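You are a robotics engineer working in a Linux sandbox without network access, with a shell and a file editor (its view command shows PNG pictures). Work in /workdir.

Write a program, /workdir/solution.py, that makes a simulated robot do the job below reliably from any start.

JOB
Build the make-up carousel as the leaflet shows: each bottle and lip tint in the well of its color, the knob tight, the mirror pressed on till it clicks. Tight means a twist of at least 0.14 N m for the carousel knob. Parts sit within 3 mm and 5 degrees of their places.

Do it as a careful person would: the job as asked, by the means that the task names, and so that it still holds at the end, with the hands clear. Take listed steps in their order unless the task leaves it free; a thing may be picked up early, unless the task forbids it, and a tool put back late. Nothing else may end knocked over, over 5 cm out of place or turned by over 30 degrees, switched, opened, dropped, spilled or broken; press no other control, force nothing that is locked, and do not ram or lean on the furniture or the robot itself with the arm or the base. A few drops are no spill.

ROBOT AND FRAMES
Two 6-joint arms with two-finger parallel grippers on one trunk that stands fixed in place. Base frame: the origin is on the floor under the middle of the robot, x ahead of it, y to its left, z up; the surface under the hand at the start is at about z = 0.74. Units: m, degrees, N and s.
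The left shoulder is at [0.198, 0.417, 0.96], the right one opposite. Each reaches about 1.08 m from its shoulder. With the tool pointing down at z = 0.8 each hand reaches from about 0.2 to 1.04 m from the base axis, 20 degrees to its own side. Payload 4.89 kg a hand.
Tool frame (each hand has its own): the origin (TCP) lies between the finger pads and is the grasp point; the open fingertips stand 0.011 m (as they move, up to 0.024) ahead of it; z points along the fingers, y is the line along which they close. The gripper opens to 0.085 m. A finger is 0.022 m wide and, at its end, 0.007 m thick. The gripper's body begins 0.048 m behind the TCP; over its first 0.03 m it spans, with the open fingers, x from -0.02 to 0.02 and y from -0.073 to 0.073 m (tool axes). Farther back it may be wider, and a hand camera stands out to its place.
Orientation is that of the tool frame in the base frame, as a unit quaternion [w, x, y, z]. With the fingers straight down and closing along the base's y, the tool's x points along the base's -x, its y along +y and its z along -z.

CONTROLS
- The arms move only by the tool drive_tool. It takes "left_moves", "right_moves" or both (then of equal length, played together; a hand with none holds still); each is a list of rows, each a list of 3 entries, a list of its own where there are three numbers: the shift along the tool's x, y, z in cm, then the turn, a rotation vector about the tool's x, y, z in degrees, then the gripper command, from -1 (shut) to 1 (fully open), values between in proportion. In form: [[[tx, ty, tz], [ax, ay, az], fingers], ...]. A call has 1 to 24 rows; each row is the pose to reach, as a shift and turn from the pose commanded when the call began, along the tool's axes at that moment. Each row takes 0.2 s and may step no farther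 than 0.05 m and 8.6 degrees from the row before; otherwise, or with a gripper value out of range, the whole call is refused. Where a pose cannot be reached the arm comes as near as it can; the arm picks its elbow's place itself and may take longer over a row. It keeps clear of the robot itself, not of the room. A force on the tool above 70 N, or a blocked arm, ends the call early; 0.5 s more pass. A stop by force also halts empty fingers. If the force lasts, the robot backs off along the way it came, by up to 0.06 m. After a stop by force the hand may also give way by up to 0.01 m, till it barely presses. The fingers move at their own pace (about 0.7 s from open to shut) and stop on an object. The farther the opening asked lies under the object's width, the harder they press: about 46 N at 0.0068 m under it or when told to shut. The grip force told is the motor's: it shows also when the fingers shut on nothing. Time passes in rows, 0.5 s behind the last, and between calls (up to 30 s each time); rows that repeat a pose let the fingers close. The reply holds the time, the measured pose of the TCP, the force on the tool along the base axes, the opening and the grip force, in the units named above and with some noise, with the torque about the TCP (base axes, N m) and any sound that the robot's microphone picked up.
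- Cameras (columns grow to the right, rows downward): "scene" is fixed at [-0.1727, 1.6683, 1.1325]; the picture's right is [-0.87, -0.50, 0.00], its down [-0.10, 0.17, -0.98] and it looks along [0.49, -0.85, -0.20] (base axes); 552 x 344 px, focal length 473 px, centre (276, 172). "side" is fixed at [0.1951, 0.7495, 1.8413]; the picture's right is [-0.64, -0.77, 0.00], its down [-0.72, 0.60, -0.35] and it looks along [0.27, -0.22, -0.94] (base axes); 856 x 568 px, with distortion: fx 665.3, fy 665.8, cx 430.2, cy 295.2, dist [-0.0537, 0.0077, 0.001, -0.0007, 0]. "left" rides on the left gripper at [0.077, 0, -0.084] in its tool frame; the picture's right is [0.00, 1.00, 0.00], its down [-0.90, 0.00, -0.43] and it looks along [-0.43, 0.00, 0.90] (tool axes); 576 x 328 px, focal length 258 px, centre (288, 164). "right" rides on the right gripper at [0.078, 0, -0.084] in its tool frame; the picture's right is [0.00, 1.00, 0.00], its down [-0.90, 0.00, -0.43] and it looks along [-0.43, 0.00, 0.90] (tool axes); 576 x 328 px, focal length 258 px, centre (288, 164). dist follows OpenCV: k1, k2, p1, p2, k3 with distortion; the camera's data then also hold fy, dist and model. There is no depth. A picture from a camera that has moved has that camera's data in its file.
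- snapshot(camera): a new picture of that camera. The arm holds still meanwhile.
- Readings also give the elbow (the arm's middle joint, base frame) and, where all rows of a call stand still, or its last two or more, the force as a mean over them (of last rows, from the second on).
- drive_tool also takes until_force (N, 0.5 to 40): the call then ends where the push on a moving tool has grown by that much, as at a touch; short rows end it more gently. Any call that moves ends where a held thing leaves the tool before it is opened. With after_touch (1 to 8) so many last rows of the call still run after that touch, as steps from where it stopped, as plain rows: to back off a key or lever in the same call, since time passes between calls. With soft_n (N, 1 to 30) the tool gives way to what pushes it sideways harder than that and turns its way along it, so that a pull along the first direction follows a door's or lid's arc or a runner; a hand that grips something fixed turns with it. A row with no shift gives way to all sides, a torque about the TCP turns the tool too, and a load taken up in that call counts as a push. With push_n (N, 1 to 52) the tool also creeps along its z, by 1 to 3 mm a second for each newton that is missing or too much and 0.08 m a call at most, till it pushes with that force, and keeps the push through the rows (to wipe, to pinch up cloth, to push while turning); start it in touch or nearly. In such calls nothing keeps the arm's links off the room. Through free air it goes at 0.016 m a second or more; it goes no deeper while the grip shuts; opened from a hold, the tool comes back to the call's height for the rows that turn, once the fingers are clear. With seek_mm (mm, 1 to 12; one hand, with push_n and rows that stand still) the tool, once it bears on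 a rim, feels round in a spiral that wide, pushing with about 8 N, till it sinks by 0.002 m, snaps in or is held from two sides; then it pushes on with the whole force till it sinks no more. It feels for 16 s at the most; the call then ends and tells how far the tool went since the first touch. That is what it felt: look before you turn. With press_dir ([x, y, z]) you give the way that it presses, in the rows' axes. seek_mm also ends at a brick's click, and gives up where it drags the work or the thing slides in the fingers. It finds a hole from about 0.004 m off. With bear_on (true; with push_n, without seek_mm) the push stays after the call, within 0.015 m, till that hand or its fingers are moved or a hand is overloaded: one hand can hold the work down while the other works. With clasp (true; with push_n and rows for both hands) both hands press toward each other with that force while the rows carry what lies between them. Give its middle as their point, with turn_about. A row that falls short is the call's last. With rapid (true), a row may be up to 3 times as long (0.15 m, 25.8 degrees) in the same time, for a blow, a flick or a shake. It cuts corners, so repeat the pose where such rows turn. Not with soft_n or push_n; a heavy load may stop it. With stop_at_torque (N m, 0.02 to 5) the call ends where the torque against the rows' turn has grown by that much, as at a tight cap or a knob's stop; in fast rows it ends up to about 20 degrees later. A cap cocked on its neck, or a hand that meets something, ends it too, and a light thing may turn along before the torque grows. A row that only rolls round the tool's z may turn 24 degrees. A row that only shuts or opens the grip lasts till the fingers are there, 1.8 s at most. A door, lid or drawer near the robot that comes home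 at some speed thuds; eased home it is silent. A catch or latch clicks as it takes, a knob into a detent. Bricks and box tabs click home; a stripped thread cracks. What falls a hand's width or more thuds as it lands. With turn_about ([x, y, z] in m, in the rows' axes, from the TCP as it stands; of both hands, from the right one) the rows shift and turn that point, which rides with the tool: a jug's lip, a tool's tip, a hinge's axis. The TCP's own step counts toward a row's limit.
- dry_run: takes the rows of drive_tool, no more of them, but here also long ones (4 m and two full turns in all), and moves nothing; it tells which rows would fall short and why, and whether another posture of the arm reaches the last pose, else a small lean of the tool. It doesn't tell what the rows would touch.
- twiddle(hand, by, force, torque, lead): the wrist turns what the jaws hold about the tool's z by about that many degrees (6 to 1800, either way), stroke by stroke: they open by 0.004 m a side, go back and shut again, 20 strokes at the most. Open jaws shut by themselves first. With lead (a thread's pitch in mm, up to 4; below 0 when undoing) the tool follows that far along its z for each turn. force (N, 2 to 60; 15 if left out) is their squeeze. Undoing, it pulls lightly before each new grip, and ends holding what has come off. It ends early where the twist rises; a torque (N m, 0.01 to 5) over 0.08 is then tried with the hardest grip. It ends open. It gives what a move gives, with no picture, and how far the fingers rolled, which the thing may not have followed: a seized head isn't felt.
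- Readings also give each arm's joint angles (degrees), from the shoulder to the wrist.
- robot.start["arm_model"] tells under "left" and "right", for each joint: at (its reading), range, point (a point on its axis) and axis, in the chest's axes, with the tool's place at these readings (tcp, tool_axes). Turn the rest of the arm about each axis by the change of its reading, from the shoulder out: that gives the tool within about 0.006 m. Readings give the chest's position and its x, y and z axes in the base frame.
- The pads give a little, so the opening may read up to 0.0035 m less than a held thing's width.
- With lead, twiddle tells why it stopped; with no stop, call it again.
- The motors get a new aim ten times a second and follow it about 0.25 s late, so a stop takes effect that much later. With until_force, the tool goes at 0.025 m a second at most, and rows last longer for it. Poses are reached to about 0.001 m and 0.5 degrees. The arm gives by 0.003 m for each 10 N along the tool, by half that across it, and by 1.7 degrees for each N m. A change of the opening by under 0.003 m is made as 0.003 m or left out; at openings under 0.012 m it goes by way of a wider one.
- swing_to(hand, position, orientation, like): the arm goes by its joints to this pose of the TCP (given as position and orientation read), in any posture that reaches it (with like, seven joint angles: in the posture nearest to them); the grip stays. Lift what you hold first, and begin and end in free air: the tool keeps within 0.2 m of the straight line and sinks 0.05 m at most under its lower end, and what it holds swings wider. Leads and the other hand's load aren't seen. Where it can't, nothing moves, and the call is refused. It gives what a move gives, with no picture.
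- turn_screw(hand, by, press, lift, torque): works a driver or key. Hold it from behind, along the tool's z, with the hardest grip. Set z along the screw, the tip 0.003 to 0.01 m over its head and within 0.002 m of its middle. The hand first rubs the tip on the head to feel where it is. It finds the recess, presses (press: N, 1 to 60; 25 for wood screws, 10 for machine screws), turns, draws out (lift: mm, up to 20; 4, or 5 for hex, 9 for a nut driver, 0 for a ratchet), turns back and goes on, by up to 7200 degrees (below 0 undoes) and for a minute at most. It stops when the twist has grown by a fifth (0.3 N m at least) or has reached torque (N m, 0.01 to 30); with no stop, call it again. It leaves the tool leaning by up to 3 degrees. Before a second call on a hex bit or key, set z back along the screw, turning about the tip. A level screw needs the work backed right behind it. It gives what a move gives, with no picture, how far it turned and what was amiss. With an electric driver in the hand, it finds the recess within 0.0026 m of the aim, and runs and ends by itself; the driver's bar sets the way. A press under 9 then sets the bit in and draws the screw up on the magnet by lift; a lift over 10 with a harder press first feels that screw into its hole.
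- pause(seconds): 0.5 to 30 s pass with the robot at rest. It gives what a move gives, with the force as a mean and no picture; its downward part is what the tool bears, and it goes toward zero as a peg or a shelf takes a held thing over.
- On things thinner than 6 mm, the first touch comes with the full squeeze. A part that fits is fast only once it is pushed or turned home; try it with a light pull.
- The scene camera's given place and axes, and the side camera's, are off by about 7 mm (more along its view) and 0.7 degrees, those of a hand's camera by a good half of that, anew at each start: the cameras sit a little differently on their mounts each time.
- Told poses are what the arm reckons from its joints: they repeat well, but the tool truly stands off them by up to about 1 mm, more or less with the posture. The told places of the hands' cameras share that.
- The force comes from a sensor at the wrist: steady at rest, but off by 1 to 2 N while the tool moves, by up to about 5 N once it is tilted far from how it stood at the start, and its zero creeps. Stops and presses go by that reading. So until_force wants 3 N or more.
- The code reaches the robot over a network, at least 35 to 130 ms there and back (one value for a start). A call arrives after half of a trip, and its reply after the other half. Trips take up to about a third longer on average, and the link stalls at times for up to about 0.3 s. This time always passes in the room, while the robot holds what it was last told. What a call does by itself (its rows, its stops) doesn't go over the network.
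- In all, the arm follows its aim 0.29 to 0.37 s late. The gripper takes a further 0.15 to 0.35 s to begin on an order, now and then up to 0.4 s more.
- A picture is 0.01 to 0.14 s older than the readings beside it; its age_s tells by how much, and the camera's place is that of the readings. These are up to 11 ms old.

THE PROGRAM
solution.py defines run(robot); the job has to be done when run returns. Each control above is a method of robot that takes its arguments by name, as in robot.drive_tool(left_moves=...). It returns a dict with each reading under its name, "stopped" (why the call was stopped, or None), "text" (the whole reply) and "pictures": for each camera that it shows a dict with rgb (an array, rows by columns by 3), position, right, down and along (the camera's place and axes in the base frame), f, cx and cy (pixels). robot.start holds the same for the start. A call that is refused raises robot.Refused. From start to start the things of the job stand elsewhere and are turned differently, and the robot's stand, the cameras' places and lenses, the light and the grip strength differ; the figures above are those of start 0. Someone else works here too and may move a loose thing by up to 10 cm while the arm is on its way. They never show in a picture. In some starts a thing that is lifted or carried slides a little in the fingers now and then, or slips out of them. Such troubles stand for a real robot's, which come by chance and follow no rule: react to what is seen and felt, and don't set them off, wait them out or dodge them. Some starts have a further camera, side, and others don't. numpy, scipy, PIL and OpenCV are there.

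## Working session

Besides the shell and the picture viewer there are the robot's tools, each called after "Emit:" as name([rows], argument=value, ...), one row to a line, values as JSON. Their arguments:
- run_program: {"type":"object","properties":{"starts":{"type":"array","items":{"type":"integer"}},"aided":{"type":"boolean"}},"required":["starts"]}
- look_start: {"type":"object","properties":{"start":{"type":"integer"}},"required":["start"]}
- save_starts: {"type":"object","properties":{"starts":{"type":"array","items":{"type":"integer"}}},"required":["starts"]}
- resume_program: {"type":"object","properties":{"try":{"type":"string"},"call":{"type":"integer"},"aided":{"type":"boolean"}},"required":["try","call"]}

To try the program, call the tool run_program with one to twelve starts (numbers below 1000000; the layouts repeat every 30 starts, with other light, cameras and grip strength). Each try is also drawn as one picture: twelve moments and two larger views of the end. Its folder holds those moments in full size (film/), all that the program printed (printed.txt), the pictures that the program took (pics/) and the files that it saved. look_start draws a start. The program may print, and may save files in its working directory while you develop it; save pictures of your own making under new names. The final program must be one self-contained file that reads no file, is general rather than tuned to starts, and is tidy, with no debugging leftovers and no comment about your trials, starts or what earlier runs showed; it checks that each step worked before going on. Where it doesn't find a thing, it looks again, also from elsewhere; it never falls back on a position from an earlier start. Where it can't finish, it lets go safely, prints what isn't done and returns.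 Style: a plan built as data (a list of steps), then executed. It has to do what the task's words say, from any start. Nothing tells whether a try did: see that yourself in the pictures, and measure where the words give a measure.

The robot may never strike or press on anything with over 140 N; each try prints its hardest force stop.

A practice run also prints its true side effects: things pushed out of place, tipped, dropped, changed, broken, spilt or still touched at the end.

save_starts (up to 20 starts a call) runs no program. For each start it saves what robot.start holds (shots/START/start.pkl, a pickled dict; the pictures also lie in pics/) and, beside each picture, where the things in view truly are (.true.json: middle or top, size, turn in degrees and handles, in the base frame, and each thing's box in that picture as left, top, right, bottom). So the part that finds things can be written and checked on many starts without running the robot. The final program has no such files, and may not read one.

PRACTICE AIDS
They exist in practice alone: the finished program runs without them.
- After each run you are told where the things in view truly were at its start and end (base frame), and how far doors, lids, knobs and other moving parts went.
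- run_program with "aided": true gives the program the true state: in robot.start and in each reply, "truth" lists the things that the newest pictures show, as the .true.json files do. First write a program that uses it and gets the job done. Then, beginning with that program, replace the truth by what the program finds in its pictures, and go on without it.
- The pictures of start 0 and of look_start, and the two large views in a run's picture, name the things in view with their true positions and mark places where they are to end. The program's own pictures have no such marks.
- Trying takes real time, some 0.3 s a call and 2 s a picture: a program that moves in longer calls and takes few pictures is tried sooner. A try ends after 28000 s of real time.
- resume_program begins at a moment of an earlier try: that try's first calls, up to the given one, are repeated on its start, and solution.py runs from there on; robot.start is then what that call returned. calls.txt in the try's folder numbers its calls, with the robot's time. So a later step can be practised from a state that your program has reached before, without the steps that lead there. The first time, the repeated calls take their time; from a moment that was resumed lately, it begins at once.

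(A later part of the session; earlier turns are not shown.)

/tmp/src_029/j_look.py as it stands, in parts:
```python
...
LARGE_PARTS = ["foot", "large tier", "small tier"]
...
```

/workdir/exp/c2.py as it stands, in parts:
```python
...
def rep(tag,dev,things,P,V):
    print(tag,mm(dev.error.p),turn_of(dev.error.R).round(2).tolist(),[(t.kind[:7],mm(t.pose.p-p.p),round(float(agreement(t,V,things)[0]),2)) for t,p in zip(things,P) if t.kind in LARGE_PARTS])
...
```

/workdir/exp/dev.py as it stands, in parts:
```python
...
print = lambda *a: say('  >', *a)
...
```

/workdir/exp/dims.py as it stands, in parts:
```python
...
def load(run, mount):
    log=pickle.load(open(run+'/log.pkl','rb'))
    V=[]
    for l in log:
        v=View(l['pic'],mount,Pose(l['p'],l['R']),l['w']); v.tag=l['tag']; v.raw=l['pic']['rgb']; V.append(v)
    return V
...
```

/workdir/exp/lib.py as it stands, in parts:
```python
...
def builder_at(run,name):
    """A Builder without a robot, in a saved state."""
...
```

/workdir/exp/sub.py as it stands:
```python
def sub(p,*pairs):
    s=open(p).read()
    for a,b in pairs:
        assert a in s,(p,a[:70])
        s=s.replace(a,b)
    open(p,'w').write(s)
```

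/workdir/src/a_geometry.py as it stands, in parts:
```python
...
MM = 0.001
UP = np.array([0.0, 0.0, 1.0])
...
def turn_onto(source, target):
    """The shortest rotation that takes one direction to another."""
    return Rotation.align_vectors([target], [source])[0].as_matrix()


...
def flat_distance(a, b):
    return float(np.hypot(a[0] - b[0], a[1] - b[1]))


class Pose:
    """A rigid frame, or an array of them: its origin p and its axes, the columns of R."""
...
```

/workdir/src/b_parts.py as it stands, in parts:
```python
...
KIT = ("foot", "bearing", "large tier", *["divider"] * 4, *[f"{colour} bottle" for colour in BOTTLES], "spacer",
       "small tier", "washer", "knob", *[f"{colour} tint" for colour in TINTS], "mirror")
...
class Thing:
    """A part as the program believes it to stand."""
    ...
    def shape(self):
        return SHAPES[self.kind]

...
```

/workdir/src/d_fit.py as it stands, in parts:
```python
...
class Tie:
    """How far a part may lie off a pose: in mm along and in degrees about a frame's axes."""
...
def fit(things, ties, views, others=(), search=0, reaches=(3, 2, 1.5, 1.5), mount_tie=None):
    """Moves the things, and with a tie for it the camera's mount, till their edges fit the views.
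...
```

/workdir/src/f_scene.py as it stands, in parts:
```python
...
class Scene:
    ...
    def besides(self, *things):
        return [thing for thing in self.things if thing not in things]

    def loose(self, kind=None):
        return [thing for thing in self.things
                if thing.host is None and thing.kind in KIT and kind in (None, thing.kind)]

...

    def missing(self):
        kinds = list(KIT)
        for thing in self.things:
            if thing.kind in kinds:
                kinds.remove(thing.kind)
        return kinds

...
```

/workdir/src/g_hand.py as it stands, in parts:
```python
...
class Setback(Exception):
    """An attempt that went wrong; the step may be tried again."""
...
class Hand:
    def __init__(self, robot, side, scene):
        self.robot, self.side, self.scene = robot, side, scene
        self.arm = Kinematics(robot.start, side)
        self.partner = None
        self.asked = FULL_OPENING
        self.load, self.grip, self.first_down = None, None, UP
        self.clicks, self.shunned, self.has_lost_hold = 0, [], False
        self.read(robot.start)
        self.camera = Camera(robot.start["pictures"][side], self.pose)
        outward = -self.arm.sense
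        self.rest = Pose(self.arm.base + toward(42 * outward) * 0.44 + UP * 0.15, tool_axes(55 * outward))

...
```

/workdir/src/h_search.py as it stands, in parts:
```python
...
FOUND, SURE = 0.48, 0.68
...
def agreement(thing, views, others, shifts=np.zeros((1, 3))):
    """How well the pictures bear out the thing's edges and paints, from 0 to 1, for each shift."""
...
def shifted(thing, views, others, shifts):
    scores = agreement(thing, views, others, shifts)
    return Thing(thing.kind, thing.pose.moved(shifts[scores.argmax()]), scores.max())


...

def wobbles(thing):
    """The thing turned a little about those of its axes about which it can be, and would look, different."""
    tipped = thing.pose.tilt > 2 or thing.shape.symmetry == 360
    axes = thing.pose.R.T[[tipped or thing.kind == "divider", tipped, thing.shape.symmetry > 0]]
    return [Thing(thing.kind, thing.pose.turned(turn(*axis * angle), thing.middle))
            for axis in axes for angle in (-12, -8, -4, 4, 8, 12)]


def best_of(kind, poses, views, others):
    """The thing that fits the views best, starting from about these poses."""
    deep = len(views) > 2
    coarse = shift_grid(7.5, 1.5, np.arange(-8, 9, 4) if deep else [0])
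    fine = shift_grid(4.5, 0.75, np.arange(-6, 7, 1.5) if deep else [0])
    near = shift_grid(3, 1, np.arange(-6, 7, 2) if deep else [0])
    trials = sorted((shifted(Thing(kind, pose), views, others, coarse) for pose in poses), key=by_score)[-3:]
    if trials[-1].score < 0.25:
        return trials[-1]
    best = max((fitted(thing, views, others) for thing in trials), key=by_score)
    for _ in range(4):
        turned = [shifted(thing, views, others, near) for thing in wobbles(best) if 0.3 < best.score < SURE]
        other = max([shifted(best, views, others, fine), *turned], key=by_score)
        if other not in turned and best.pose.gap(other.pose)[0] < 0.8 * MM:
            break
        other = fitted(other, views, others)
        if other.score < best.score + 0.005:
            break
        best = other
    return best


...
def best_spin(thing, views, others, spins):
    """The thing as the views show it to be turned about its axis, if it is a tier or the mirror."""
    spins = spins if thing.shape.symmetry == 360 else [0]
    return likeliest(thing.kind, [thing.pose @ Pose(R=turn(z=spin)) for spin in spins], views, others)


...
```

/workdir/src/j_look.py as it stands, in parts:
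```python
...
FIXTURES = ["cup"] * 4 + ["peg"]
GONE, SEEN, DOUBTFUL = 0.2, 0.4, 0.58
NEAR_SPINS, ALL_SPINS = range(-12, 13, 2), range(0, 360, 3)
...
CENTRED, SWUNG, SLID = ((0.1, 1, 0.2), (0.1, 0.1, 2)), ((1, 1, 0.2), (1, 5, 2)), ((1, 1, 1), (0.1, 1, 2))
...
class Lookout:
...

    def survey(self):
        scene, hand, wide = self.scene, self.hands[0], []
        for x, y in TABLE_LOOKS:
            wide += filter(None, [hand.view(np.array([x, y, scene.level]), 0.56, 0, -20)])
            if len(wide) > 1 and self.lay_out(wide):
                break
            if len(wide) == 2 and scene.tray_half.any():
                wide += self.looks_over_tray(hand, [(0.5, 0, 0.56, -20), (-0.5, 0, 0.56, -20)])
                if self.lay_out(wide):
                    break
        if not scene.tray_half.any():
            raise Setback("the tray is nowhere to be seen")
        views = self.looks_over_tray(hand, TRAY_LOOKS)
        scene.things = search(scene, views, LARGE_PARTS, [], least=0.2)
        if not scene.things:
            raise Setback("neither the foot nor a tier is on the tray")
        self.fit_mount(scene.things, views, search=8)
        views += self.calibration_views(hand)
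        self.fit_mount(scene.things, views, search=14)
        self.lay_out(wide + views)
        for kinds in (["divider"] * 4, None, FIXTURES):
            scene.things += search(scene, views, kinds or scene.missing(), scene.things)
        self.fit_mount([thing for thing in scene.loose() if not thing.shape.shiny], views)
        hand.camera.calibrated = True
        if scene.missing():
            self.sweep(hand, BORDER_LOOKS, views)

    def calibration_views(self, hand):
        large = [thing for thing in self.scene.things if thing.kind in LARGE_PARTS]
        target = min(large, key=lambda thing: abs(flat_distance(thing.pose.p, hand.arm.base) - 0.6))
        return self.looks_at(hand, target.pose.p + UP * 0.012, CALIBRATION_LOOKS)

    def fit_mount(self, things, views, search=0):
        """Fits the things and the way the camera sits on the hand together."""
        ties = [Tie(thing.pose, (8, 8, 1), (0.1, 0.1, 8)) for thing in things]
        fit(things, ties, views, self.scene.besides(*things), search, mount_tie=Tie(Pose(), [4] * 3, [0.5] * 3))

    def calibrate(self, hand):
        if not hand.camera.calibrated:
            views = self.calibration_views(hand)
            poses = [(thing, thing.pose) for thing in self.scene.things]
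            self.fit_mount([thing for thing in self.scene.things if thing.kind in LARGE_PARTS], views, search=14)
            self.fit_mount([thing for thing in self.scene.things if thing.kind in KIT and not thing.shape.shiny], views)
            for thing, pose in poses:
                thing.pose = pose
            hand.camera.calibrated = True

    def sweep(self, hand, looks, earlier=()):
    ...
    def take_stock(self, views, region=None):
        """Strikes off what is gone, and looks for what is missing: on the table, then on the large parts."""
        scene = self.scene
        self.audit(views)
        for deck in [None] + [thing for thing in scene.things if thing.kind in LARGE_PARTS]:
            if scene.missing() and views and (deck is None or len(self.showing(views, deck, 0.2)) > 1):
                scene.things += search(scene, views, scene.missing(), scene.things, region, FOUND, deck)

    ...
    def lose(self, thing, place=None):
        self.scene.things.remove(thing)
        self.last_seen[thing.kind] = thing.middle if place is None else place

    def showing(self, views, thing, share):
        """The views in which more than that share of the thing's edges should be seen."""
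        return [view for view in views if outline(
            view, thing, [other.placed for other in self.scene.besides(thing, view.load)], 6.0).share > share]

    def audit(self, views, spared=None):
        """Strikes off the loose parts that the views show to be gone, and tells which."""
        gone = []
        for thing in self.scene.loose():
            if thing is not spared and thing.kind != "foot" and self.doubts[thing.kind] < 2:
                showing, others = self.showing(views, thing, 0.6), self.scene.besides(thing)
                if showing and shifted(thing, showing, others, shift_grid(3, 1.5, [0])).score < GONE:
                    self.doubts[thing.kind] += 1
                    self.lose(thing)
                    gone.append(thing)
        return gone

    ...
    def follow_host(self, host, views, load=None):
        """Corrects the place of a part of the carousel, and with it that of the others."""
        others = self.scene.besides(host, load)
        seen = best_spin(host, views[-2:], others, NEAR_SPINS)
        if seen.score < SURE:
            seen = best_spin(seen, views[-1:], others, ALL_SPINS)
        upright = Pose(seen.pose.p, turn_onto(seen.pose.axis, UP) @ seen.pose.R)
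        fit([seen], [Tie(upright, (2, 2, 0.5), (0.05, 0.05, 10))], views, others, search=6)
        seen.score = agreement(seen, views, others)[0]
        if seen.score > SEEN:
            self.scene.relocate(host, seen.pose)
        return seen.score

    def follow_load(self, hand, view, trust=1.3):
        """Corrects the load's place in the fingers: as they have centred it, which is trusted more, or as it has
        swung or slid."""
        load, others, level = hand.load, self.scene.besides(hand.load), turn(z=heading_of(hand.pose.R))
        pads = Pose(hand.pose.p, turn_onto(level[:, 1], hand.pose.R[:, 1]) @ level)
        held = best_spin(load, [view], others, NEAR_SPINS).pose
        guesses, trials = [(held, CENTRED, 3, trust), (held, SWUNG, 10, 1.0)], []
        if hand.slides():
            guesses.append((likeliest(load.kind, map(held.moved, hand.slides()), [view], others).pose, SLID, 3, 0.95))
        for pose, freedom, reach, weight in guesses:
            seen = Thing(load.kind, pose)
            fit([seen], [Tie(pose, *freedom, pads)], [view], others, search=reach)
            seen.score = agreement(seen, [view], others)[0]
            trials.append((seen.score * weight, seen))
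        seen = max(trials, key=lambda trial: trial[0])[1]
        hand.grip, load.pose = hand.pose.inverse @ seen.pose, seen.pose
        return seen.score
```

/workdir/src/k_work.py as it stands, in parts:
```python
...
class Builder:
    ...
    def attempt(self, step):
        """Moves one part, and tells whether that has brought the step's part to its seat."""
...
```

```bash
cd /workdir; cat exp/dev.py exp/c3.py exp/c2.py exp/lib.py exp/sub.py exp/chk.py; cat lg; ls runs | tail -12
```

```text
# ======================= dev harness (not part of the solution) =======================
import pickle, json, os, time, traceback, glob, sys
DEV = json.load(open('/workdir/dev.json'))
WALL = {}; LOGF = None; T0 = time.time()
def say(*a):
    builtins.print(*a, file=LOGF, flush=True)
import builtins
print = lambda *a: say('  >', *a)
def mm(v, n=1): return np.round(np.asarray(v, float) * 1000, n).tolist()
class Spy:
    def __init__(s, robot, n=0):
        s.r, s.n, s.start, s.Refused, s.truth, s.t = robot, n, robot.start, robot.Refused, None, 0
    def __getattr__(s, name):
        f = getattr(s.r, name)
        def g(**k):
            s.n += 1
            t0 = time.time(); rep = f(**k); WALL[name] = WALL.get(name, 0) + time.time() - t0
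            s.t = rep.get('time_s', s.t)
            if rep.get('truth'): s.truth = rep['truth']
            opts = {a: b for a, b in k.items() if 'moves' not in a and a != 'press_dir'}
            side = 'right' if 'right_moves' in k or k.get('hand') == 'right' else 'left'
            if name not in ('snapshot', 'dry_run') and (opts or rep.get('stopped') or abs(rep[side + '_contact_force'][2]) > 9 or 'sound' in rep['text']):
                txt = [l for l in rep['text'].split('\n') if not l.startswith(('left_', 'right_', 'chest', 'time_s', 'truth')) and 'joints allow' not in l]
                say('    #%d %s %s z=%.1f F=%s w=%.1f | %s' % (s.n, name[:5], opts, rep[side + '_position'][2] * 1e3, rep[side + '_contact_force'], rep[side + '_width'] * 1e3, ' '.join(txt).replace('the force on the tool changed by as much as was asked; the commanded pose now lies on the row\'s line, as far along as the tool got', 'TOUCH').replace(' (left hand)', '')[:DEV.get('text', 160)]))
            return rep
        return g
def plain(P): return None if P is None else (P.p, P.R)
def state_of(b):
    T = b.scene.things; ix = lambda t: T.index(t) if t in T else None
    return dict(things=[(t.kind, plain(t.pose), t.score, ix(t.host)) for t in T], tray=(plain(b.scene.tray), b.scene.tray_half), leaflet=b.scene.leaflet.data,
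                hands=[((plain(h.camera.given), plain(h.camera.error)), h.camera.tray_colour, h.camera.calibrated, h.asked, ix(h.load), plain(h.grip), plain(h.pose), h.opening) for h in b.hands], seen=b.lookout.last_seen)
def restore(b, S):
    sc = b.scene; sc.things = [Thing(k, Pose(*p), s) for k, p, s, h in S['things']]
    for t, (k, p, s, h) in zip(sc.things, S['things']): t.host = None if h is None else sc.things[h]
    sc.set_tray(Pose(*S['tray'][0]), S['tray'][1]); sc.leaflet = KDTree(S['leaflet']); b.lookout.last_seen = S['seen']
    for h, (m, c, cal, asked, load, grip, pose, w) in zip(b.hands, S['hands']):
        h.camera.given, h.camera.error, h.camera.tray_colour, h.camera.calibrated, h.asked = Pose(*m[0]), Pose(*m[1]), c, cal, asked
        h.load, h.grip = None if load is None else sc.things[load], grip and Pose(*grip)
def traced(cls, name, after):
    f = getattr(cls, name)
    def g(self, *a, **k):
        fin = after(self, *a, **k)
        try: r = f(self, *a, **k)
        except Setback as e: say('  !', name, e); raise
        fin(r); return r
    setattr(cls, name, g)
def delta(frame, a, b): return '%s %s' % (mm(frame.R.T @ (b.p - a.p), 2), np.round(frame.R.T @ turn_of(b.R @ a.R.T), 1).tolist())
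def t_accept(self, thing, seen):
    say('  seen', thing.kind, '%.2f' % seen.score, delta(B.cur.pose, thing.pose, seen.pose), 't%.0f' % seen.pose.tilt); return lambda r: 0
def t_host(self, host, views, *a, **k):
    p = host.pose; return lambda r: say('  host', host.kind, np.round(r, 2), delta(B.cur.pose, p, host.pose))
def t_load(self, hand, *a, **k):
    g = hand.grip; return lambda r: say('  load p%d' % B.shots, np.round(r, 2), delta(Pose(), g, hand.grip), 'w%.1f' % (hand.opening * 1e3), true_error(hand.load))
NAMES = {'carousel foot': 'foot', 'turntable bearing': 'bearing', 'large carousel tier': 'large tier', 'carousel divider': 'divider', 'carousel spacer': 'spacer', 'small carousel tier': 'small tier'}
def kind_of(n): return NAMES.get(n) or n.split()[0] + (' bottle' if 'lacquer' in n else ' tint' if 'tint' in n else '')
def true_error(thing):
    T = B.robot.truth; T = T['things'] if isinstance(T, dict) else T or []
    T = [t for t in T if kind_of(t['name']) == thing.kind]
    if not T: return ''
    t = min(T, key=lambda t: np.linalg.norm(t['centre'] - thing.middle))
    return 'TRUE %s t%.0f/%.0f' % (mm(t['centre'] - thing.middle, 0), t['tilt'], thing.pose.tilt)
def t_take(self, thing, tr):
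    g = tr.grasp; B.cur = tr.hand
    say('  take #%d' % B.robot.n, thing.kind, tr.hand.side, 'c%.0f lean %.0f world %.0f/%.0f tip %s gap %.0f' % (tr.cost, -np.degrees(np.arctan2(g.tool.R[2, 0], -g.tool.R[2, 2])), 180 - (tr.source @ g.tool).tilt, 180 - (tr.goal @ g.tool).tilt, mm(g.tool @ (UP * tip_reach(g.width)), 0), (tr.opening - g.width) * 500)); return lambda r: 0
def t_look(self):
    def fin(v):
        B.cur = self; B.shots += 1
        pickle.dump(dict(state_of(B), side=self.side, call=B.robot.n, truth=B.robot.truth), open('st/%03d.pkl' % B.shots, 'wb')); say('  pic', B.shots) if DEV.get('pics') else 0
    return fin
def checkpoint(b, i):
    b.hands[0].read(b.robot.pause(seconds=0.5))
    pickle.dump(dict(state_of(b), call=b.robot.n), open('cp%02d.pkl' % i, 'wb'))
    say('CP %d call %d t=%.0f cpu=%.0f pic=%d' % (i, b.robot.n, b.robot.t, time.process_time(), b.shots), PLAN[i].kind if i < len(PLAN) else '')
def t_perform(self, step):
    i = [k for k, s in enumerate(PLAN) if s is step][0]
    if i > DEV.get('until', 99): raise KeyboardInterrupt
    if i != DEV.get('step'): checkpoint(self, i)
    return lambda r: 0
_run, _init = run, Builder.__init__
def b_init(self, robot):
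    global B
    if DEV.get('resume'): robot.start = dict(robot.start, pictures=pickle.load(open('/workdir/runs/%s/start.pkl' % DEV['resume'], 'rb')))
    pickle.dump(robot.start['pictures'], open('start.pkl', 'wb'))
    _init(self, robot); B = self; self.cur, self.shots = self.hands[0], 0
    if DEV.get('resume'):
        S = pickle.load(open('/workdir/runs/%s/cp%02d.pkl' % (DEV['resume'], DEV['step']), 'rb')); restore(self, S); robot.n = S['call']
        self.lookout.survey = lambda: None
    perform, done = self.perform, PLAN[:DEV.get('step', 0)] + [PLAN[i] for i in DEV.get('skip', [])]
    self.perform = lambda step: None if any(step is s for s in done) else perform(step)
Builder.__init__ = b_init
for c, n, f in ((Lookout, 'accept', t_accept), (Lookout, 'follow_host', t_host), (Lookout, 'follow_load', t_load), (Builder, 'take', t_take), (Hand, 'look', t_look), (Builder, 'perform', t_perform)):
    traced(c, n, f)
_arrive, _seat = Fitting.arrive, Step.seat
DROPS = {}
def d_arrive(self):
    i = [k for k, s in enumerate(PLAN) if s is self.step][0]; hand = self.hand
    if i in DROPS and hand.load:
        share = DROPS.pop(i); hand.partner.park(); path = hand.route(self.hover)
        if path:
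            k = min(len(path) - 1, int(share * len(path))); hand.drive(path[:k - 3]) if k > 3 else 0
            rows = path[max(0, k - 3):k + 4]; rows += rows[-1:] * 2
            kw = hand.rows(rows); j = min(k, 3)
            for r in list(kw.values())[0][j:]: r[2] = float(min(1, 2 * (hand.opening + 0.012) / FULL_OPENING - 1))
            hand.read(hand.robot.drive_tool(**kw)); say('  DROP', hand.load.kind, '%d/%d' % (k, len(path)), mm(hand.load.middle, 0))
            load, hand.load = hand.load, None; hand.jaws(0.0); hand.load, hand.has_lost_hold = load, True
            raise Setback('forced drop of ' + load.kind)
    _arrive(self)
Fitting.arrive = d_arrive
def d_seat(self, scene):
    P = _seat(self, scene)
    return P @ Pose(R=turn(z=DEV.get('twist', 0))) if self.kind == 'small tier' else P
Step.seat = d_seat
def run(robot):
    rng = np.random.default_rng(int(abs(sum(robot.start['right_position']) * 1e4)) + int(np.sum(robot.start['pictures']['left']['rgb'][::50, ::50])))
    for group in DEV.get('drops', []): DROPS[int(rng.choice(group))] = rng.uniform(0.1, 0.9)
    global LOGF
    LOGF = open('log.txt', 'w'); os.makedirs('st', exist_ok=True)
    try: _run(Spy(robot))
    except KeyboardInterrupt: pass
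    except Exception: say(traceback.format_exc()[-400:] if not isinstance(sys.exception(), Setback) else ''); builtins.print('EXC', traceback.format_exc()[-60:])
    builtins.print(open('log.txt').read().count('CP '), 'CPs', [l.strip()[2:] for l in open('log.txt') if 'Trying' in l or 'Stopping' in l][-4:])
    import resource; say('MB', resource.getrusage(0).ru_maxrss >> 10)
    say('END t=%.0f cpu=%.0f wall=%.0f' % (B.robot.t, time.process_time(), time.time() - T0), {k: round(v) for k, v in WALL.items()})
from c2 import *
for run,ns in (('035_start51',range(89,95)),('035_start53',range(72,78)),('035_start50',range(266,272))):
    for z in (-12,-6,0,6,12):
        b=builder_at(run,'st/%03d'%ns[0]); V=views(run,ns); dev=V[0].device; sc=b.scene; P=[t.pose for t in sc.things]
        dev.error=Pose(UP*z*MM); t0=time.time()
        def fm(things,search=0,**k):
            fit(things,[Tie(P[sc.things.index(t)],(2,2,0.3),(0.1,0.1,8)) for t in things],V,sc.besides(*things),search,mount_tie=Tie(Pose(),[4]*3,[0.5]*3),**k)
        fm([t for t in sc.things if t.kind in LARGE_PARTS],14); t1=time.time()-t0
        T=[t for t in sc.things if t.kind in KIT and not t.shape.shiny]
        s1=np.mean([agreement(t,V,sc.things)[0] for t in T])
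        fm(T); rep(run[-2:]+' %d %.1fs %.3f %.3f'%(z,t1,s1,np.mean([agreement(t,V,sc.things)[0] for t in T])),dev,sc.things,P,V)
from lib import *
from ov import load_state
def views(run,ns):
    V=[load_state(run,n)[0] for n in ns]
    for v in V: v.device=V[0].device
    return V
def rep(tag,dev,things,P,V):
    print(tag,mm(dev.error.p),turn_of(dev.error.R).round(2).tolist(),[(t.kind[:7],mm(t.pose.p-p.p),round(float(agreement(t,V,things)[0]),2)) for t,p in zip(things,P) if t.kind in LARGE_PARTS])
if __name__=='__main__':
  for run,ns in (('035_start51',range(89,95)),('035_start53',range(72,78)),('035_start50',range(266,272)),('035_start56',range(84,90))):
    for ties in ((8,8,1),(0.3,0.3,0.1),(0.03,0.03,0.01)):
        b=builder_at(run,'st/%03d'%ns[0]); V=views(run,ns); dev=V[0].device; sc=b.scene; P=[t.pose for t in sc.things]
        def fm(things,search=0,**k):
            fit(things,[Tie(P[sc.things.index(t)],ties,(0.1,0.1,8)) for t in things],V,sc.besides(*things),search,mount_tie=Tie(Pose(),[4]*3,[0.5]*3),**k)
        fm([t for t in sc.things if t.kind in LARGE_PARTS],14); rep(run[-2:]+' %s A'%ties[0],dev,sc.things,P,V)
        fm([t for t in sc.things if t.kind in KIT and not t.shape.shiny]); rep('      B',dev,sc.things,P,V)
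import pickle,sys,glob,json,time
for f in sorted(glob.glob('/workdir/src/*.py')): exec(compile(open(f).read(),f,'exec'))
from show import sheet
class FakeRobot:
    class Refused(Exception): pass
    def __init__(s,n): s.start=pickle.load(open(f'/workdir/shots/{n%30}/start.pkl','rb'))
def truth(s): return json.load(open(f'/workdir/shots/{s%30}/pics/000_scene.true.json'))['things']
def runlog(s): return pickle.load(open(sorted(glob.glob(f'/workdir/runs/0*_start{s}/log.pkl'))[-1],'rb'))
def views_of(log,mounts=None):
    mounts=mounts or {'left':Pose(),'right':Pose()}; V=[]
    for l in log:
        v=View(l['pic'],Camera(mounts[l['cam']]),Pose(l['p'],l['R']),l['w']); v.tag=l['tag']; v.cam=l['cam']; v.raw=l['pic']['rgb']; V.append(v)
    return V
def pic_log(run):
    out=[]
    for f in sorted(glob.glob(run+'/pics/*.png')):
        n,cam=f.split('/')[-1][:-4].split('_')
        if n=='000' or cam not in('left','right'): continue
        pic=json.load(open(f[:-4]+'.json')); pic['rgb']=cv2.imread(f)[:,:,::-1].copy()
        ax=Rotation.from_matrix(np.array([pic['right'],pic['down'],pic['along']]).T).as_matrix()
        tool=Pose(pic['position'],ax)@CAMERA_ON_TOOL.inverse
        out.append(dict(cam=cam,pic=pic,p=tool.p,R=tool.R,w=0.085,tag=''))
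    return out
def survey_log(s):
    run=sorted(glob.glob(f'/workdir/runs/00[78]_start{s}'))[-1]; L=pic_log(run)
    k=0
    for l in L:
        if l['pic']['position'][2]>1.22: l['tag']='wide'
        else: l['tag']='survey' if k<8 else 'calib'; k+=1
    return L
STARTS=[0,2,4,5,6,7,8,9,10,12,13,15,16,17,25]
def scene_of(V):
    sc=Scene(); sc.set_tray(*find_tray([v for v in V if v.cam=='left'],sc.level)[:2]); sc.set_leaflet(*find_leaflet(sc,[v for v in V if v.cam=='left'])); return sc
def ortho(V,frame,half,pitch,z=0.0):
    g=level_grid(frame.raised(z),half,pitch); acc=np.zeros(g.shape); W=np.zeros(g.shape[:2])
    for v in V:
        px=v.project(g); w=v.contains(px)*(sample(v.uncovered(),px)>0.99)*unit(v.camera.p-g)[...,2]**60+1e-30
        b=w>W; acc[b]=sample(v.raw.astype(np.float32),px)[b]; W[b]=w[b]
    return acc[::-1,:,::-1].astype(np.uint8).copy()
NAMES={'carousel foot':'foot','turntable bearing':'bearing','large carousel tier':'large tier','carousel divider':'divider','carousel spacer':'spacer','small carousel tier':'small tier'}
def kind_of(n): return NAMES.get(n) or n.split()[0]+(' bottle' if 'lacquer' in n else ' tint')
def true_things(T,upright=True):
    out=[]
    for t in T:
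        k=kind_of(t['name'])
        if upright and t['tilt']>2: continue
        out.append(Thing(k,Pose([*t['centre'][:2],t['foot_top_z'][0]],turn(z=t['yaw']))))
    return out
def overlay(v,things,S=2,colour=(0,255,0)):
    im=cv2.resize(v.raw[:,:,::-1],None,fx=S,fy=S,interpolation=cv2.INTER_CUBIC)
    for t in things:
        e=outline(v,t,[o.placed for o in things if o is not t])
        for p in (e.pixels+0.5)*S-0.5: cv2.circle(im,(int(p[0]*16),int(p[1]*16)),12,colour,-1,cv2.LINE_AA,4)
    return im
def calibrated(s):
    p,R,T=pickle.load(open('/workdir/pics/cal.pkl','rb'))[s]
    V=views_of(survey_log(s),{'left':Pose(p,R),'right':Pose()})
    return V,[Thing(k,Pose(a,b)) for k,a,b in T]
def detected(s):
    p,R,T=pickle.load(open(f'/workdir/pics/det{s}.pkl','rb'))
    V=views_of(survey_log(s),{'left':Pose(p,R),'right':Pose()})
    return V,[Thing(k,Pose(a,b),c) for k,a,b,c in T]
def crop(v,t,others=(),S=None,size=150,draw=True,pad=1.3):
    c=v.project(t.middle); half=pad*v.focal*t.shape.extent/(v.camera.inverse@t.middle)[2]; S=size/2/half
    M=np.array([[S,0,(half-c[0])*S],[0,S,(half-c[1])*S]])
    im=cv2.warpAffine((255*(v.raw[:,:,::-1]/255.)**0.8).astype(np.uint8),M,(size,size),flags=cv2.INTER_CUBIC)
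    if draw:
        e=outline(v,t,[o.placed for o in others if o is not t])
        for p in e.pixels@M[:,:2].T+M[:,2]: cv2.circle(im,(int(p[0]*16),int(p[1]*16)),12,(0,255,0),-1,cv2.LINE_AA,4)
    return im
def crops(V,t,T=(),n=4,**k):
    ok=[v for v in V if v.contains(v.project(t.middle),12) and (v.camera.inverse@t.middle)[2]>0 and outline(v,t).share>0.6]
    ok=sorted(ok,key=lambda v:np.linalg.norm(v.camera.p-t.middle))[:n]
    ims=[crop(v,t,T,**k) for v in ok]; sz=k.get('size',150)
    return ims+[np.zeros((sz,sz,3),np.uint8)]*(n-len(ims))
def mm(v,n=1): return np.round(np.asarray(v,float)*1000,n).tolist()
def builder_at(run,name):
    """A Builder without a robot, in a saved state."""
    run=sorted(glob.glob('/workdir/runs/'+run+'*'))[0]; S=pickle.load(open(f'{run}/{name}.pkl','rb'))
    b=Builder(FakeRobot(int(run.split('start')[-1]))); sc=b.scene
    sc.things=[Thing(k,Pose(*p),s) for k,p,s,h in S['things']]
    for t,x in zip(sc.things,S['things']): t.host=None if x[3] is None else sc.things[x[3]]
    sc.set_tray(Pose(*S['tray'][0]),S['tray'][1]); sc.leaflet=KDTree(S['leaflet'])
    for h,(m,c,cal,asked,load,grip,pose,w) in zip(b.hands,S['hands']):
        h.camera.given,h.camera.error,h.camera.tray_colour,h.camera.calibrated,h.asked=Pose(*m[0]),Pose(*m[1]),c,cal,asked
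        h.load,h.grip,h.pose,h.opening=None if load is None else sc.things[load],grip and Pose(*grip),Pose(*pose),w
    return b
def sub(p,*pairs):
    s=open(p).read()
    for a,b in pairs:
        assert a in s,(p,a[:70])
        s=s.replace(a,b)
    open(p,'w').write(s)
# usage: chk.py RUNPREFIX -> worst offsets of the seated parts by the last truth
from lib import *
for run in sorted(glob.glob('/workdir/runs/%s*'%sys.argv[1])):
    fs=sorted(glob.glob(run+'/st/*.pkl')); T={}
    if not fs: continue
    seen={}
    for f in fs[-12:]:
        TT=pickle.load(open(f,'rb'))['truth']; TT=TT['things'] if isinstance(TT,dict) else TT or []
        now=collections.defaultdict(list)
        for t in TT: now[kind_of(t['name'])].append(t)
            if len(v)>=len(seen.get(k,[])): seen[k]=v
    if 'large tier' not in seen: print(run[-11:],'no truth'); continue
    P={k:Pose([*seen[k][0]['centre'][:2],0],turn(z=seen[k][0]['yaw'])) for k in ('foot','large tier','small tier') if k in seen}
    out=[]
    for k,v in seen.items():
        for t in v:
            S=[s for s in PLAN if s.kind==k and s.host in P]
            if not S: continue
            d=min(flat_distance(P[s.host]@(np.append(s.at,0)*MM),t['centre']) for s in S)*1e3
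            if d>1.6 or t['tilt']>1.5: out.append('%s %.1f/%d'%(k.replace('divider','div'),d,t['tilt']))
    print(run[-11:],'yaw',wrap(seen['small tier'][0]['yaw']-seen['large tier'][0]['yaw']) if 'small tier' in seen else '',out[:9])
#!/bin/sh
# usage: lg [run prefix] -> compact log
cat $(ls -d /workdir/runs/${1}* | tail -1)/log.txt | sed "s/np.float64(\([0-9.]\{4\}\)[0-9]*)/\1/; s/{'until_force': /uf/; s/} z/ z/; s/, /,/g; s/stopped in row/r/; s/-0\.0,/0,/g; s/-0\.0\]/0]/g; s/\b0\.0\b/0/g; s/^ *//; s/ drive / /" | grep -v pause | cut -c1-${2:-220}
033_start47
034_start47
035_start47
035_start48
035_start49
035_start50
035_start51
035_start52
035_start53
035_start54
035_start56
035_start57
```

```bash
cd /workdir; sed -n 292,340p src/d_fit.py; cat exp/ov.py exp/cr.py; ./lg 035_start56 150 | grep -v '^load\|^host\|^seen' | head -90
```

```text
        frame = frame or Pose(pose.p)
        lever = np.cross(np.eye(3), frame.p - pose.p).T * np.pi / 180
        change = np.block([[frame.R.T, frame.R.T @ lever], [np.zeros((3, 3)), frame.R.T]])
        change /= np.append(np.multiply(shifts, MM), turns)[:, None]
        self.pose, self.stiffness = Pose(pose.p, pose.R), change.T @ change

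    def pull(self, pose):
        return self.stiffness @ np.append(self.pose.p - pose.p, turn_of(self.pose.R @ pose.R.T))


def fit(things, ties, views, others=(), search=0, reaches=(3, 2, 1.5, 1.5), mount_tie=None):
    """Moves the things, and with a tie for it the camera's mount, till their edges fit the views.

    With search, two rounds first look that many pixels around for each outline as a whole.
    """
    device, size = views[0].device, 6 * len(things) + 6
    for wide, reach in [(search, 2.5), (search // 2, 2.5)][:2 * bool(search)] + [(0, r) for r in reaches]:
        normal, right = np.zeros((size, size)), np.zeros(size)
        for index, (thing, tie) in enumerate(zip(things, ties)):
            own = np.arange(6) + 6 * index
            both = np.append(own, np.arange(size - 6, size))
            normal[np.ix_(own, own)] += tie.stiffness
            right[own] += tie.pull(thing.pose)
            around = [other.placed for other in [*things, *others] if other is not thing]
            for view in views:
                edges = outline(view, thing, around)
                if len(edges.points) < 10 or (wide and edges.share < 0.5):
                    continue
                shift = best_shift(view, edges, wide) if wide else np.zeros(2)
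                offset, weight, *slopes = edge_equations(view, thing.pose, edges, reach, shift)
                slopes = np.hstack(slopes)
                normal[np.ix_(both, both)] += slopes.T @ (slopes * weight[:, None])
                right[both] += slopes.T @ (weight * offset)
        if mount_tie:
            normal[-6:, -6:] += mount_tie.stiffness
            right[-6:] += mount_tie.pull(device.error)
            steps = np.linalg.solve(normal, right).reshape(-1, 6)
            device.error = device.error @ Pose(steps[-1, :3], turn(*steps[-1, 3:]))
        else:
            steps = np.linalg.solve(normal[:-6, :-6], right[:-6]).reshape(-1, 6)
        for thing, step in zip(things, steps):
            thing.pose = Pose(thing.pose.p + step[:3], turn(*step[3:]) @ thing.pose.R)


# usage: ov.py run "[pic numbers]" cols scale [crop x0,y0,x1,y1] [nodraw]
from lib import *
def load_state(run,n):
    S=pickle.load(open(f'/workdir/runs/{run}/st/{n:03d}.pkl','rb'))
    T=[Thing(k,Pose(*p),s) for k,p,s,h in S['things']]
    for t,x in zip(T,S['things']): t.host=None if x[3] is None else T[x[3]]
    m,c,cal,asked,load,grip,pose,w=S['hands'][S['side']=='right']
    fs=[f for f in sorted(glob.glob(f'/workdir/runs/{run}/pics/*.png'),key=lambda f:int(f.split('/')[-1].split('_')[0])) if f.endswith(('left.png','right.png')) and '/000_' not in f]
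    f=fs[n-1+len(fs)-len(glob.glob(f'/workdir/runs/{run}/st/*.pkl'))]
    pic=json.load(open(f[:-4]+'.json')); pic['rgb']=cv2.imread(f)[:,:,::-1].copy()
    cam=Camera(pic,Pose(*pose)); cam.given,cam.error,cam.tray_colour=Pose(*m[0]),Pose(*m[1]),c
    v=View(pic['rgb'],cam,Pose(*pose),w,None if load is None else T[load],grip and Pose(*grip)); v.raw=pic['rgb']
    return v,T,S
if __name__=='__main__':
    run=glob.glob('/workdir/runs/'+sys.argv[1]+'*')[0].split('/')[-1]; sc=float(sys.argv[4]); ims=[]
    for n in eval(sys.argv[2]):
        v,T,S=load_state(run,n); v.raw=(255*(v.raw/255.)**0.8).astype(np.uint8)
        im=overlay(v,[] if len(sys.argv)>6 else T,sc)
        if len(sys.argv)>5 and sys.argv[5]!='-':
            x0,y0,x1,y1=(np.array(eval(sys.argv[5]))*sc).astype(int); im=im[y0:y1,x0:x1].copy()
        cv2.putText(im,str(n),(3,14),0,0.5,(0,255,255),1); ims.append(im)
    sheet(ims,int(sys.argv[3]),'/workdir/pics/a.png')
# usage: cr.py run kind "[pics]" cols size [state shift] -> crops round the thing of that kind, drawn from the next state
from lib import *
from ov import load_state
run=glob.glob('/workdir/runs/'+sys.argv[1]+'*')[0].split('/')[-1]; kind=sys.argv[2]; ims=[]; size=int(sys.argv[5])
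for n in eval(sys.argv[3]):
    v,T,S=load_state(run,n)
    if len(sys.argv)>6: T=load_state(run,n+int(sys.argv[6]))[1] if int(sys.argv[6])<20 else load_state(run,int(sys.argv[6]))[1]
    t=min([t for t in T if t.kind==kind],key=lambda t:np.linalg.norm(t.middle-v.tool.p))
    im=crop(v,t,T,size=size,pad=1.6); cv2.putText(im,'%d %.2f'%(n,agreement(t,[v],T)[0]),(3,14),0,0.5,(0,255,255),1); ims.append(im)
sheet(ims,int(sys.argv[4]),'/workdir/pics/a.png')
CP 0 call 57 t=93 cpu=43 pic=18 bearing
take #67 bearing left c17 lean 7 world 8/7 tip [0,0,3.0] gap 6
#76 uf7.0 z=773.4 F=[-0.2,0.2,0.2] w=59.3 | 
#90 uf5.0 z=937.0 F=[0.1,-0.1,-0.8] w=44.5 | 
#93 uf3.5 z=927.7 F=[-0.2,0.5,-0.9] w=44.5 | 
#94 uf5.0 z=919.9 F=[0,0.3,1.1] w=44.5 | r 3: TOUCH
#95 uf3.5 z=919.9 F=[0,0.1,0.4] w=44.5 | r 4: TOUCH
> bearing touch 127.6
#96 uf32.0 z=919.9 F=[-2.6,2.0,17.1] w=44.5 | 
#97 uf15.2 z=917.0 F=[-5.7,3.7,30.8] w=44.5 | 
> bearing pressed 124.6
#104 uf5.0 z=929.8 F=[0.1,-0.8,0.6] w=15.6 | r 11: TOUCH
> push touch 127.0
#105 uf40.0 z=929.5 F=[-1.2,-0.6,16.7] w=15.6 | 
#106 uf35.9 z=922.2 F=[-0.4,-1.0,0.1] w=15.6 | r 12: TOUCH
> pushed 119.4
> seated bearing 0.71 [0.2,0,115.8] 119.8 True
#127 uf5.0 z=918.8 F=[0.1,-1.1,0.1] w=16.4 | r 14: TOUCH
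> push touch 116.1
#128 uf40.0 z=918.6 F=[-1.3,-0.6,16.3] w=16.4 | 
#129 uf35.8 z=883.8 F=[-0.5,-1.7,26.0] w=16.4 | 
#130 uf26.1 z=840.6 F=[0.2,-2.1,20.9] w=16.4 | 
#131 uf31.2 z=802.4 F=[-0.2,-1.8,23.1] w=16.4 | 
#132 uf29.0 z=802.2 F=[0.6,-1.6,28.4] w=16.4 | 
#133 uf23.7 z=802.2 F=[-0.2,-1.5,33.1] w=16.4 | 
#134 uf19.0 z=802.1 F=[-1.2,-1.3,38.4] w=16.4 | 
#135 uf13.7 z=802.1 F=[-2.1,-0.9,43.6] w=16.4 | 
#136 ufnp.float64(8.5) z=802.0 F=[-2.8,-0.3,48.9] w=16.4 | 
#137 uf3.20 z=802.5 F=[-1.7,0.2,2.3] w=16.4 | r 2: TOUCH
> pushed -0.2
> seated bearing 0.53 [-0.2,0.3,0.4] 0.1 True
CP 1 call 145 t=216 cpu=48 pic=39 large tier
take #145 large tier left c15 lean 38 world 38/38 tip [-3.0,6.0,19.0] gap 6
#154 uf7.0 z=788.6 F=[-0.3,-0.6,0.2] w=37.1 | 
#169 uf5.0 z=950.1 F=[0,0.3,-2.2] w=25.4 | 
#172 uf3.5 z=941.2 F=[0.3,-0.4,-2.0] w=25.4 | 
#173 uf5.0 z=833.9 F=[-0.8,-0.5,-2.0] w=25.0 | 
#174 uf5.0 z=818.9 F=[-0.6,-0.2,-2.1] w=25.0 | 
#175 uf3.5 z=815.0 F=[-0.6,-0.8,0.5] w=25.0 | r 8: TOUCH
> large tier touch 0
> seated large tier 0.85 [0,0.2,0.2] 0.1 True
CP 2 call 183 t=273 cpu=56 pic=51 divider
take #183 divider left c3 lean 8 world 7/8 tip [0,0,23.0] gap 6
#192 uf7.0 z=797.2 F=[0.2,0.7,-0.8] w=16.4 | 
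#202 uf5.0 z=844.2 F=[0,0.6,0] w=3.9 | 
#205 uf3.5 z=831.9 F=[-0.3,-0.1,0.3] w=3.9 | 
#206 uf3.5 z=828.6 F=[0.3,0.5,0.7] w=3.9 | r 8: TOUCH
> divider touch -0.6
> seated divider 0.65 [-0.2,-0.4,-0.4] 0 True
CP 3 call 214 t=317 cpu=61 pic=61 divider
take #214 divider left c11 lean 7 world 7/7 tip [0,0,20.0] gap 6
#224 uf7.0 z=794.0 F=[0.3,0.6,0.1] w=16.0 | 
#233 uf5.0 z=841.1 F=[0,0.3,-0.4] w=3.9 | 
#236 uf3.5 z=827.9 F=[-0.3,0.2,0] w=3.9 | 
#237 uf3.5 z=825.9 F=[-0.3,0.6,0.9] w=3.9 | r 6: TOUCH
> divider touch 0.2
> seated divider 0.56 [0.1,-0.3,-0.3] 0.2 True
CP 4 call 254 t=371 cpu=67 pic=74 divider
take #254 divider left c9 lean 7 world 7/8 tip [0,0,20.0] gap 6
#261 uf7.0 z=793.1 F=[-0.3,0.1,0] w=16.0 | 
#270 uf5.0 z=841.5 F=[-0.2,0.2,-0.4] w=3.9 | 
#273 uf3.5 z=829.0 F=[0,0.3,0] w=3.9 | 
#274 uf3.5 z=825.1 F=[-0.5,0,0.8] w=3.9 | r 8: TOUCH
> divider touch -1.1
> seated divider 0.6 [0.4,0.1,-1.2] 0 True
CP 5 call 282 t=409 cpu=72 pic=83 divider
take #282 divider right c2 lean 8 world 8/7 tip [0,0,23.0] gap 6
! take the pink tint is no longer where it was
> Trying again: the pink tint is no longer where it was.
take #395 divider right c3 lean 7 world 8/7 tip [0,0,23.0] gap 6
#404 uf7.0 z=792.4 F=[-0.7,0.1,0.7] w=15.6 | 
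#414 uf5.0 z=845.0 F=[-0.2,-0.7,0.3] w=3.9 | 
#417 uf3.5 z=836.6 F=[-0.1,-0.9,1.7] w=3.9 | r 11 (right hand): TOUCH
> caught -3.4
#420 uf3.5 z=834.4 F=[0.1,-0.9,0.3] w=3.9 | 
#424 uf3.5 z=838.0 F=[-0.1,-0.7,1.4] w=3.9 | r 9 (right hand): TOUCH
> caught -2.3
#428 uf3.5 z=837.7 F=[0.1,-1.0,1.5] w=3.9 | r 9 (right hand): TOUCH
> caught -2.1
#431 uf3.5 z=833.5 F=[0.1,-1.1,0.1] w=3.9 | 
#435 uf3.5 z=838.4 F=[-0.2,-0.9,1.5] w=3.9 | r 7 (right hand): TOUCH
> caught -0.3
#439 uf3.5 z=840.5 F=[0.9,-1.3,1.3] w=3.9 | r 6 (right hand): TOUCH
> caught 1.5
#443 uf3.5 z=841.7 F=[0.7,-1.8,1.3] w=3.9 | r 5 (right hand): TOUCH
> caught 1.8
#447 uf3.5 z=840.2 F=[0.7,-1.3,1.2] w=3.9 | r 6 (right hand): TOUCH
> caught 0.2
#451 uf3.5 z=840.9 F=[0.9,-1.9,0.9] w=3.9 | r 6 (right hand): TOUCH
> caught 1.0
```

```bash
cd /workdir; cat > exp/e1.py <<'EOF'
from sub import sub
sub('/workdir/src/j_look.py',
('''    def survey(self):
        scene, hand, wide = self.scene, self.hands[0], []
''','''    def survey(self):
        """Finds the tray and all on it, and calibrates the first hand's camera on the way."""
        scene, hand, wide = self.scene, self.hands[0], []
        scene.things, hand.camera.error = [], Pose()
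'''),
('''        views += self.calibration_views(hand)
        self.fit_mount(scene.things, views, search=14)
''','''        views += self.calibration_views(hand)
        self.find_mount(views)
'''),
('''        self.fit_mount([thing for thing in scene.loose() if not thing.shape.shiny], views)
        hand.camera.calibrated = True
''','''        self.fit_mount(self.landmarks(), views)
        hand.camera.calibrated = True
'''),
('''    def calibrate(self, hand):
        if not hand.camera.calibrated:
            views = self.calibration_views(hand)
            poses = [(thing, thing.pose) for thing in self.scene.things]
            self.fit_mount([thing for thing in self.scene.things if thing.kind in LARGE_PARTS], views, search=14)
            self.fit_mount([thing for thing in self.scene.things if thing.kind in KIT and not thing.shape.shiny], views)
            for thing, pose in poses:
                thing.pose = pose
            hand.camera.calibrated = True
''','''    def landmarks(self):
        return [thing for thing in self.scene.things if thing.kind in KIT and not thing.shape.shiny]

    def find_mount(self, views):
        """Fits the way a camera sits on its hand from several depths and keeps the best, unless a large part has moved."""
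        camera, things, trials = views[0].device, self.scene.things, []
        large, start, poses = self.scene.large_parts(), camera.error, self.scene.poses()
        for depth in np.arange(-15, 16, 5) * MM:
            camera.error = Pose([*start.p[:2], depth], start.R)
            self.fit_mount(large, views, search=14)
            merit = sum(agreement(thing, views, things)[0] for thing in self.landmarks())
            trials.append((merit, camera.error, self.scene.poses()))
            self.scene.restore(poses)
        _, camera.error, best = max(trials, key=lambda trial: trial[0])
        self.scene.restore(best)
        moved = [thing for thing in large if self.doubts[thing.kind] < 2
                 and any(agreement(thing, [view], things)[0] < GONE for view in self.showing(views, thing, 0.6))]
        if moved:
            camera.error = start
            self.scene.restore(poses)
            for thing in moved:
                self.doubt(thing)
            raise Setback(f"the {moved[0].kind} is no longer where it was")

    def calibrate(self, hand):
        if not hand.camera.calibrated:
            views, poses = self.calibration_views(hand), self.scene.poses()
            self.find_mount(views)
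            self.fit_mount(self.landmarks(), views)
            self.scene.restore(poses)
            hand.camera.calibrated = True
'''),
('''        large = [thing for thing in self.scene.things if thing.kind in LARGE_PARTS]
        target = min(large, key=lambda thing: abs(flat_distance(thing.pose.p, hand.arm.base) - 0.6))
''','''        target = min(self.scene.large_parts(), key=lambda thing: abs(flat_distance(thing.pose.p, hand.arm.base) - 0.6))
'''),
('''[None] + [thing for thing in scene.things if thing.kind in LARGE_PARTS]:''','''[None, *scene.large_parts()]:'''),
('''    def showing(self, views, thing, share):''','''    def doubt(self, thing):
        """Has a thing looked for before the next attempt."""
        self.doubts[thing.kind] += 1
        if thing.host or thing.kind == "foot":
            self.carousel_in_doubt = True
        else:
            self.lose(thing)

    def showing(self, views, thing, share):'''),
('''                    self.doubts[thing.kind] += 1
                    self.lose(thing)
                    gone.append(thing)''','''                    self.doubt(thing)
                    gone.append(thing)'''),
('''        others = self.scene.besides(host, load)
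        seen = best_spin(host, views[-2:], others, NEAR_SPINS)
        if seen.score < SURE:
            seen = best_spin(seen, views[-1:], others, ALL_SPINS)
        upright = Pose(seen.pose.p, turn_onto(seen.pose.axis, UP) @ seen.pose.R)
        fit([seen], [Tie(upright, (2, 2, 0.5), (0.05, 0.05, 10))], views, others, search=6)
        seen.score = agreement(seen, views, others)[0]
        if seen.score > SEEN:''','''        others = self.scene.besides(host, load)
        seen = fitted_upright(host, views, others)
        for spins, enough in ((NEAR_SPINS, 1.0), (ALL_SPINS, SURE)):
            if seen.score < enough and host.shape.symmetry:
                turned = fitted_upright(best_spin(seen, views[-2:], others, spins), views, others)
                if turned.score > max(seen.score + CLEAR_GAIN, FOUND):
                    seen = turned
        if seen.score > SEEN:'''),
('''        pads = Pose(hand.pose.p''','''        if not self.showing([view], load, 0.25):
            return 0.0
        pads = Pose(hand.pose.p'''),
('''            trials.append((seen.score * weight, seen))
''','''            trials.append((seen.score * weight * (freedom is CENTRED or seen.score > FOUND), seen))
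'''),
('''        hand.grip, load.pose = hand.pose.inverse @ seen.pose, seen.pose
''','''        hand.grip, load.pose, hand.last_down = hand.pose.inverse @ seen.pose, seen.pose, -hand.pose.R[2]
'''),
('GONE, SEEN, DOUBTFUL = 0.2, 0.4, 0.58','GONE, SEEN, DOUBTFUL, CLEAR_GAIN = 0.2, 0.4, 0.58, 0.04'),
)
sub('/workdir/src/g_hand.py',('first_down','last_down'))
sub('/workdir/src/f_scene.py',
('''    def missing(self):''','''    def large_parts(self):
        return [thing for thing in self.things if thing.kind in LARGE_PARTS]

    def poses(self):
        return {thing: thing.pose for thing in self.things}

    def restore(self, poses):
        for thing in self.things:
            thing.pose = poses[thing]

    def missing(self):'''))
sub('/workdir/src/h_search.py',
('''def wobbles(thing):''','''def fitted_upright(thing, views, others):
    thing = Thing(thing.kind, thing.pose)
    upright = Pose(thing.pose.p, turn_onto(thing.pose.axis, UP) @ thing.pose.R)
    fit([thing], [Tie(upright, (2, 2, 0.5), (0.05, 0.05, 10))], views, others, search=6)
    thing.score = agreement(thing, views, others)[0]
    return thing


def wobbles(thing):'''),
('''        turned = [shifted(thing, views, others, near) for thing in wobbles(best) if 0.3 < best.score < SURE]
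''','''        in_doubt = 0.3 < best.score and (best.score < SURE or best.pose.tilt > 2)
        turned = [shifted(thing, views, others, near) for thing in wobbles(best) if in_doubt]
'''))
EOF
cd exp; python e1.py; cat > c4.py <<'EOF'
from c2 import *
for run,ns in (('035_start51',range(89,95)),('035_start53',range(72,78)),('035_start50',range(266,272)),('035_start56',range(84,90))):
    b=builder_at(run,'st/%03d'%ns[0]); V=views(run,ns); dev=V[0].device; sc=b.scene; P=[t.pose for t in sc.things]; T=list(sc.things)
    lo=b.lookout; t0=time.time(); lo.doubts.update({k:5 for k in LARGE_PARTS})
    lo.find_mount(V); rep(run[-2:]+' %.0fs'%(time.time()-t0),dev,sc.things,P,V)
    for t in sc.large_parts(): print('    ',t.kind,[round(float(agreement(t,[v],sc.things)[0]),2) for v in lo.showing(V,t,0.6)])
    lo.fit_mount(lo.landmarks(),V); rep('      B',dev,sc.things,P,V)
EOF
export OMP_NUM_THREADS=1 OPENBLAS_NUM_THREADS=1; python c4.py
```

```text
51 5s [-0.6, 0.2, 7.0] [-0.29, 0.57, -0.16] [('large t', [-1.3, -0.8, -0.5], 0.79), ('small t', [-1.4, -0.7, -0.9], 0.83), ('foot', [-1.6, -1.3, -0.6], 0.0)]
     large tier []
     small tier [0.82, 0.82, 0.63, 0.88, 0.84, 0.87]
     foot []
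      B [-0.5, 0.1, 7.1] [-0.31, 0.55, -0.14] [('large t', [-1.3, -0.8, -0.4], 0.8), ('small t', [-1.4, -0.7, -0.9], 0.83), ('foot', [-1.4, -1.0, -0.9], 0.0)]
53 6s [-3.0, -3.5, -0.7] [0.11, 0.53, -0.41] [('large t', [-1.4, -0.1, -0.3], 0.65), ('small t', [-0.4, -0.6, -0.3], 0.63), ('foot', [-1.4, 0.3, -0.5], 0.0)]
     large tier []
     small tier [0.67, 0.66, 0.45, 0.68, 0.65, 0.68]
     foot []
      B [-2.7, -3.7, -0.7] [0.05, 0.47, -0.25] [('large t', [-1.3, -0.4, -0.2], 0.65), ('small t', [-0.4, -0.6, -0.2], 0.63), ('foot', [-0.8, 0.6, -0.7], 0.0)]
50 11s [1.1, 2.9, 5.7] [-0.22, 0.22, -0.12] [('small t', [0.2, -0.7, -0.3], 0.65), ('foot', [0.0, 0.0, 0.0], 0.0), ('large t', [0.2, -0.3, -0.7], 0.77)]
     small tier [0.61, 0.7, 0.7, 0.61]
     foot []
     large tier []
      B [1.1, 3.0, 5.5] [-0.22, 0.22, -0.07] [('small t', [0.2, -0.7, -0.2], 0.66), ('foot', [0.0, 0.0, 0.0], 0.0), ('large t', [0.2, -0.3, -0.7], 0.79)]
56 5s [-10.5, -8.6, 7.1] [-2.75, 2.51, -1.43] [('large t', [5.6, -5.6, 0.2], 0.2), ('small t', [4.5, 7.8, 0.6], 0.14), ('foot', [5.9, -4.6, 0.2], 0.04)]
     large tier []
     small tier [0.57, 0.1, 0.07, 0.09, 0.09, 0.1]
     foot []
      B [-9.0, -7.9, 6.6] [-2.57, 2.1, -1.13] [('large t', [6.7, -6.8, 0.3], 0.2), ('small t', [4.4, 7.7, 0.8], 0.14), ('foot', [6.7, -6.6, 0.3], 0.04)]
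```

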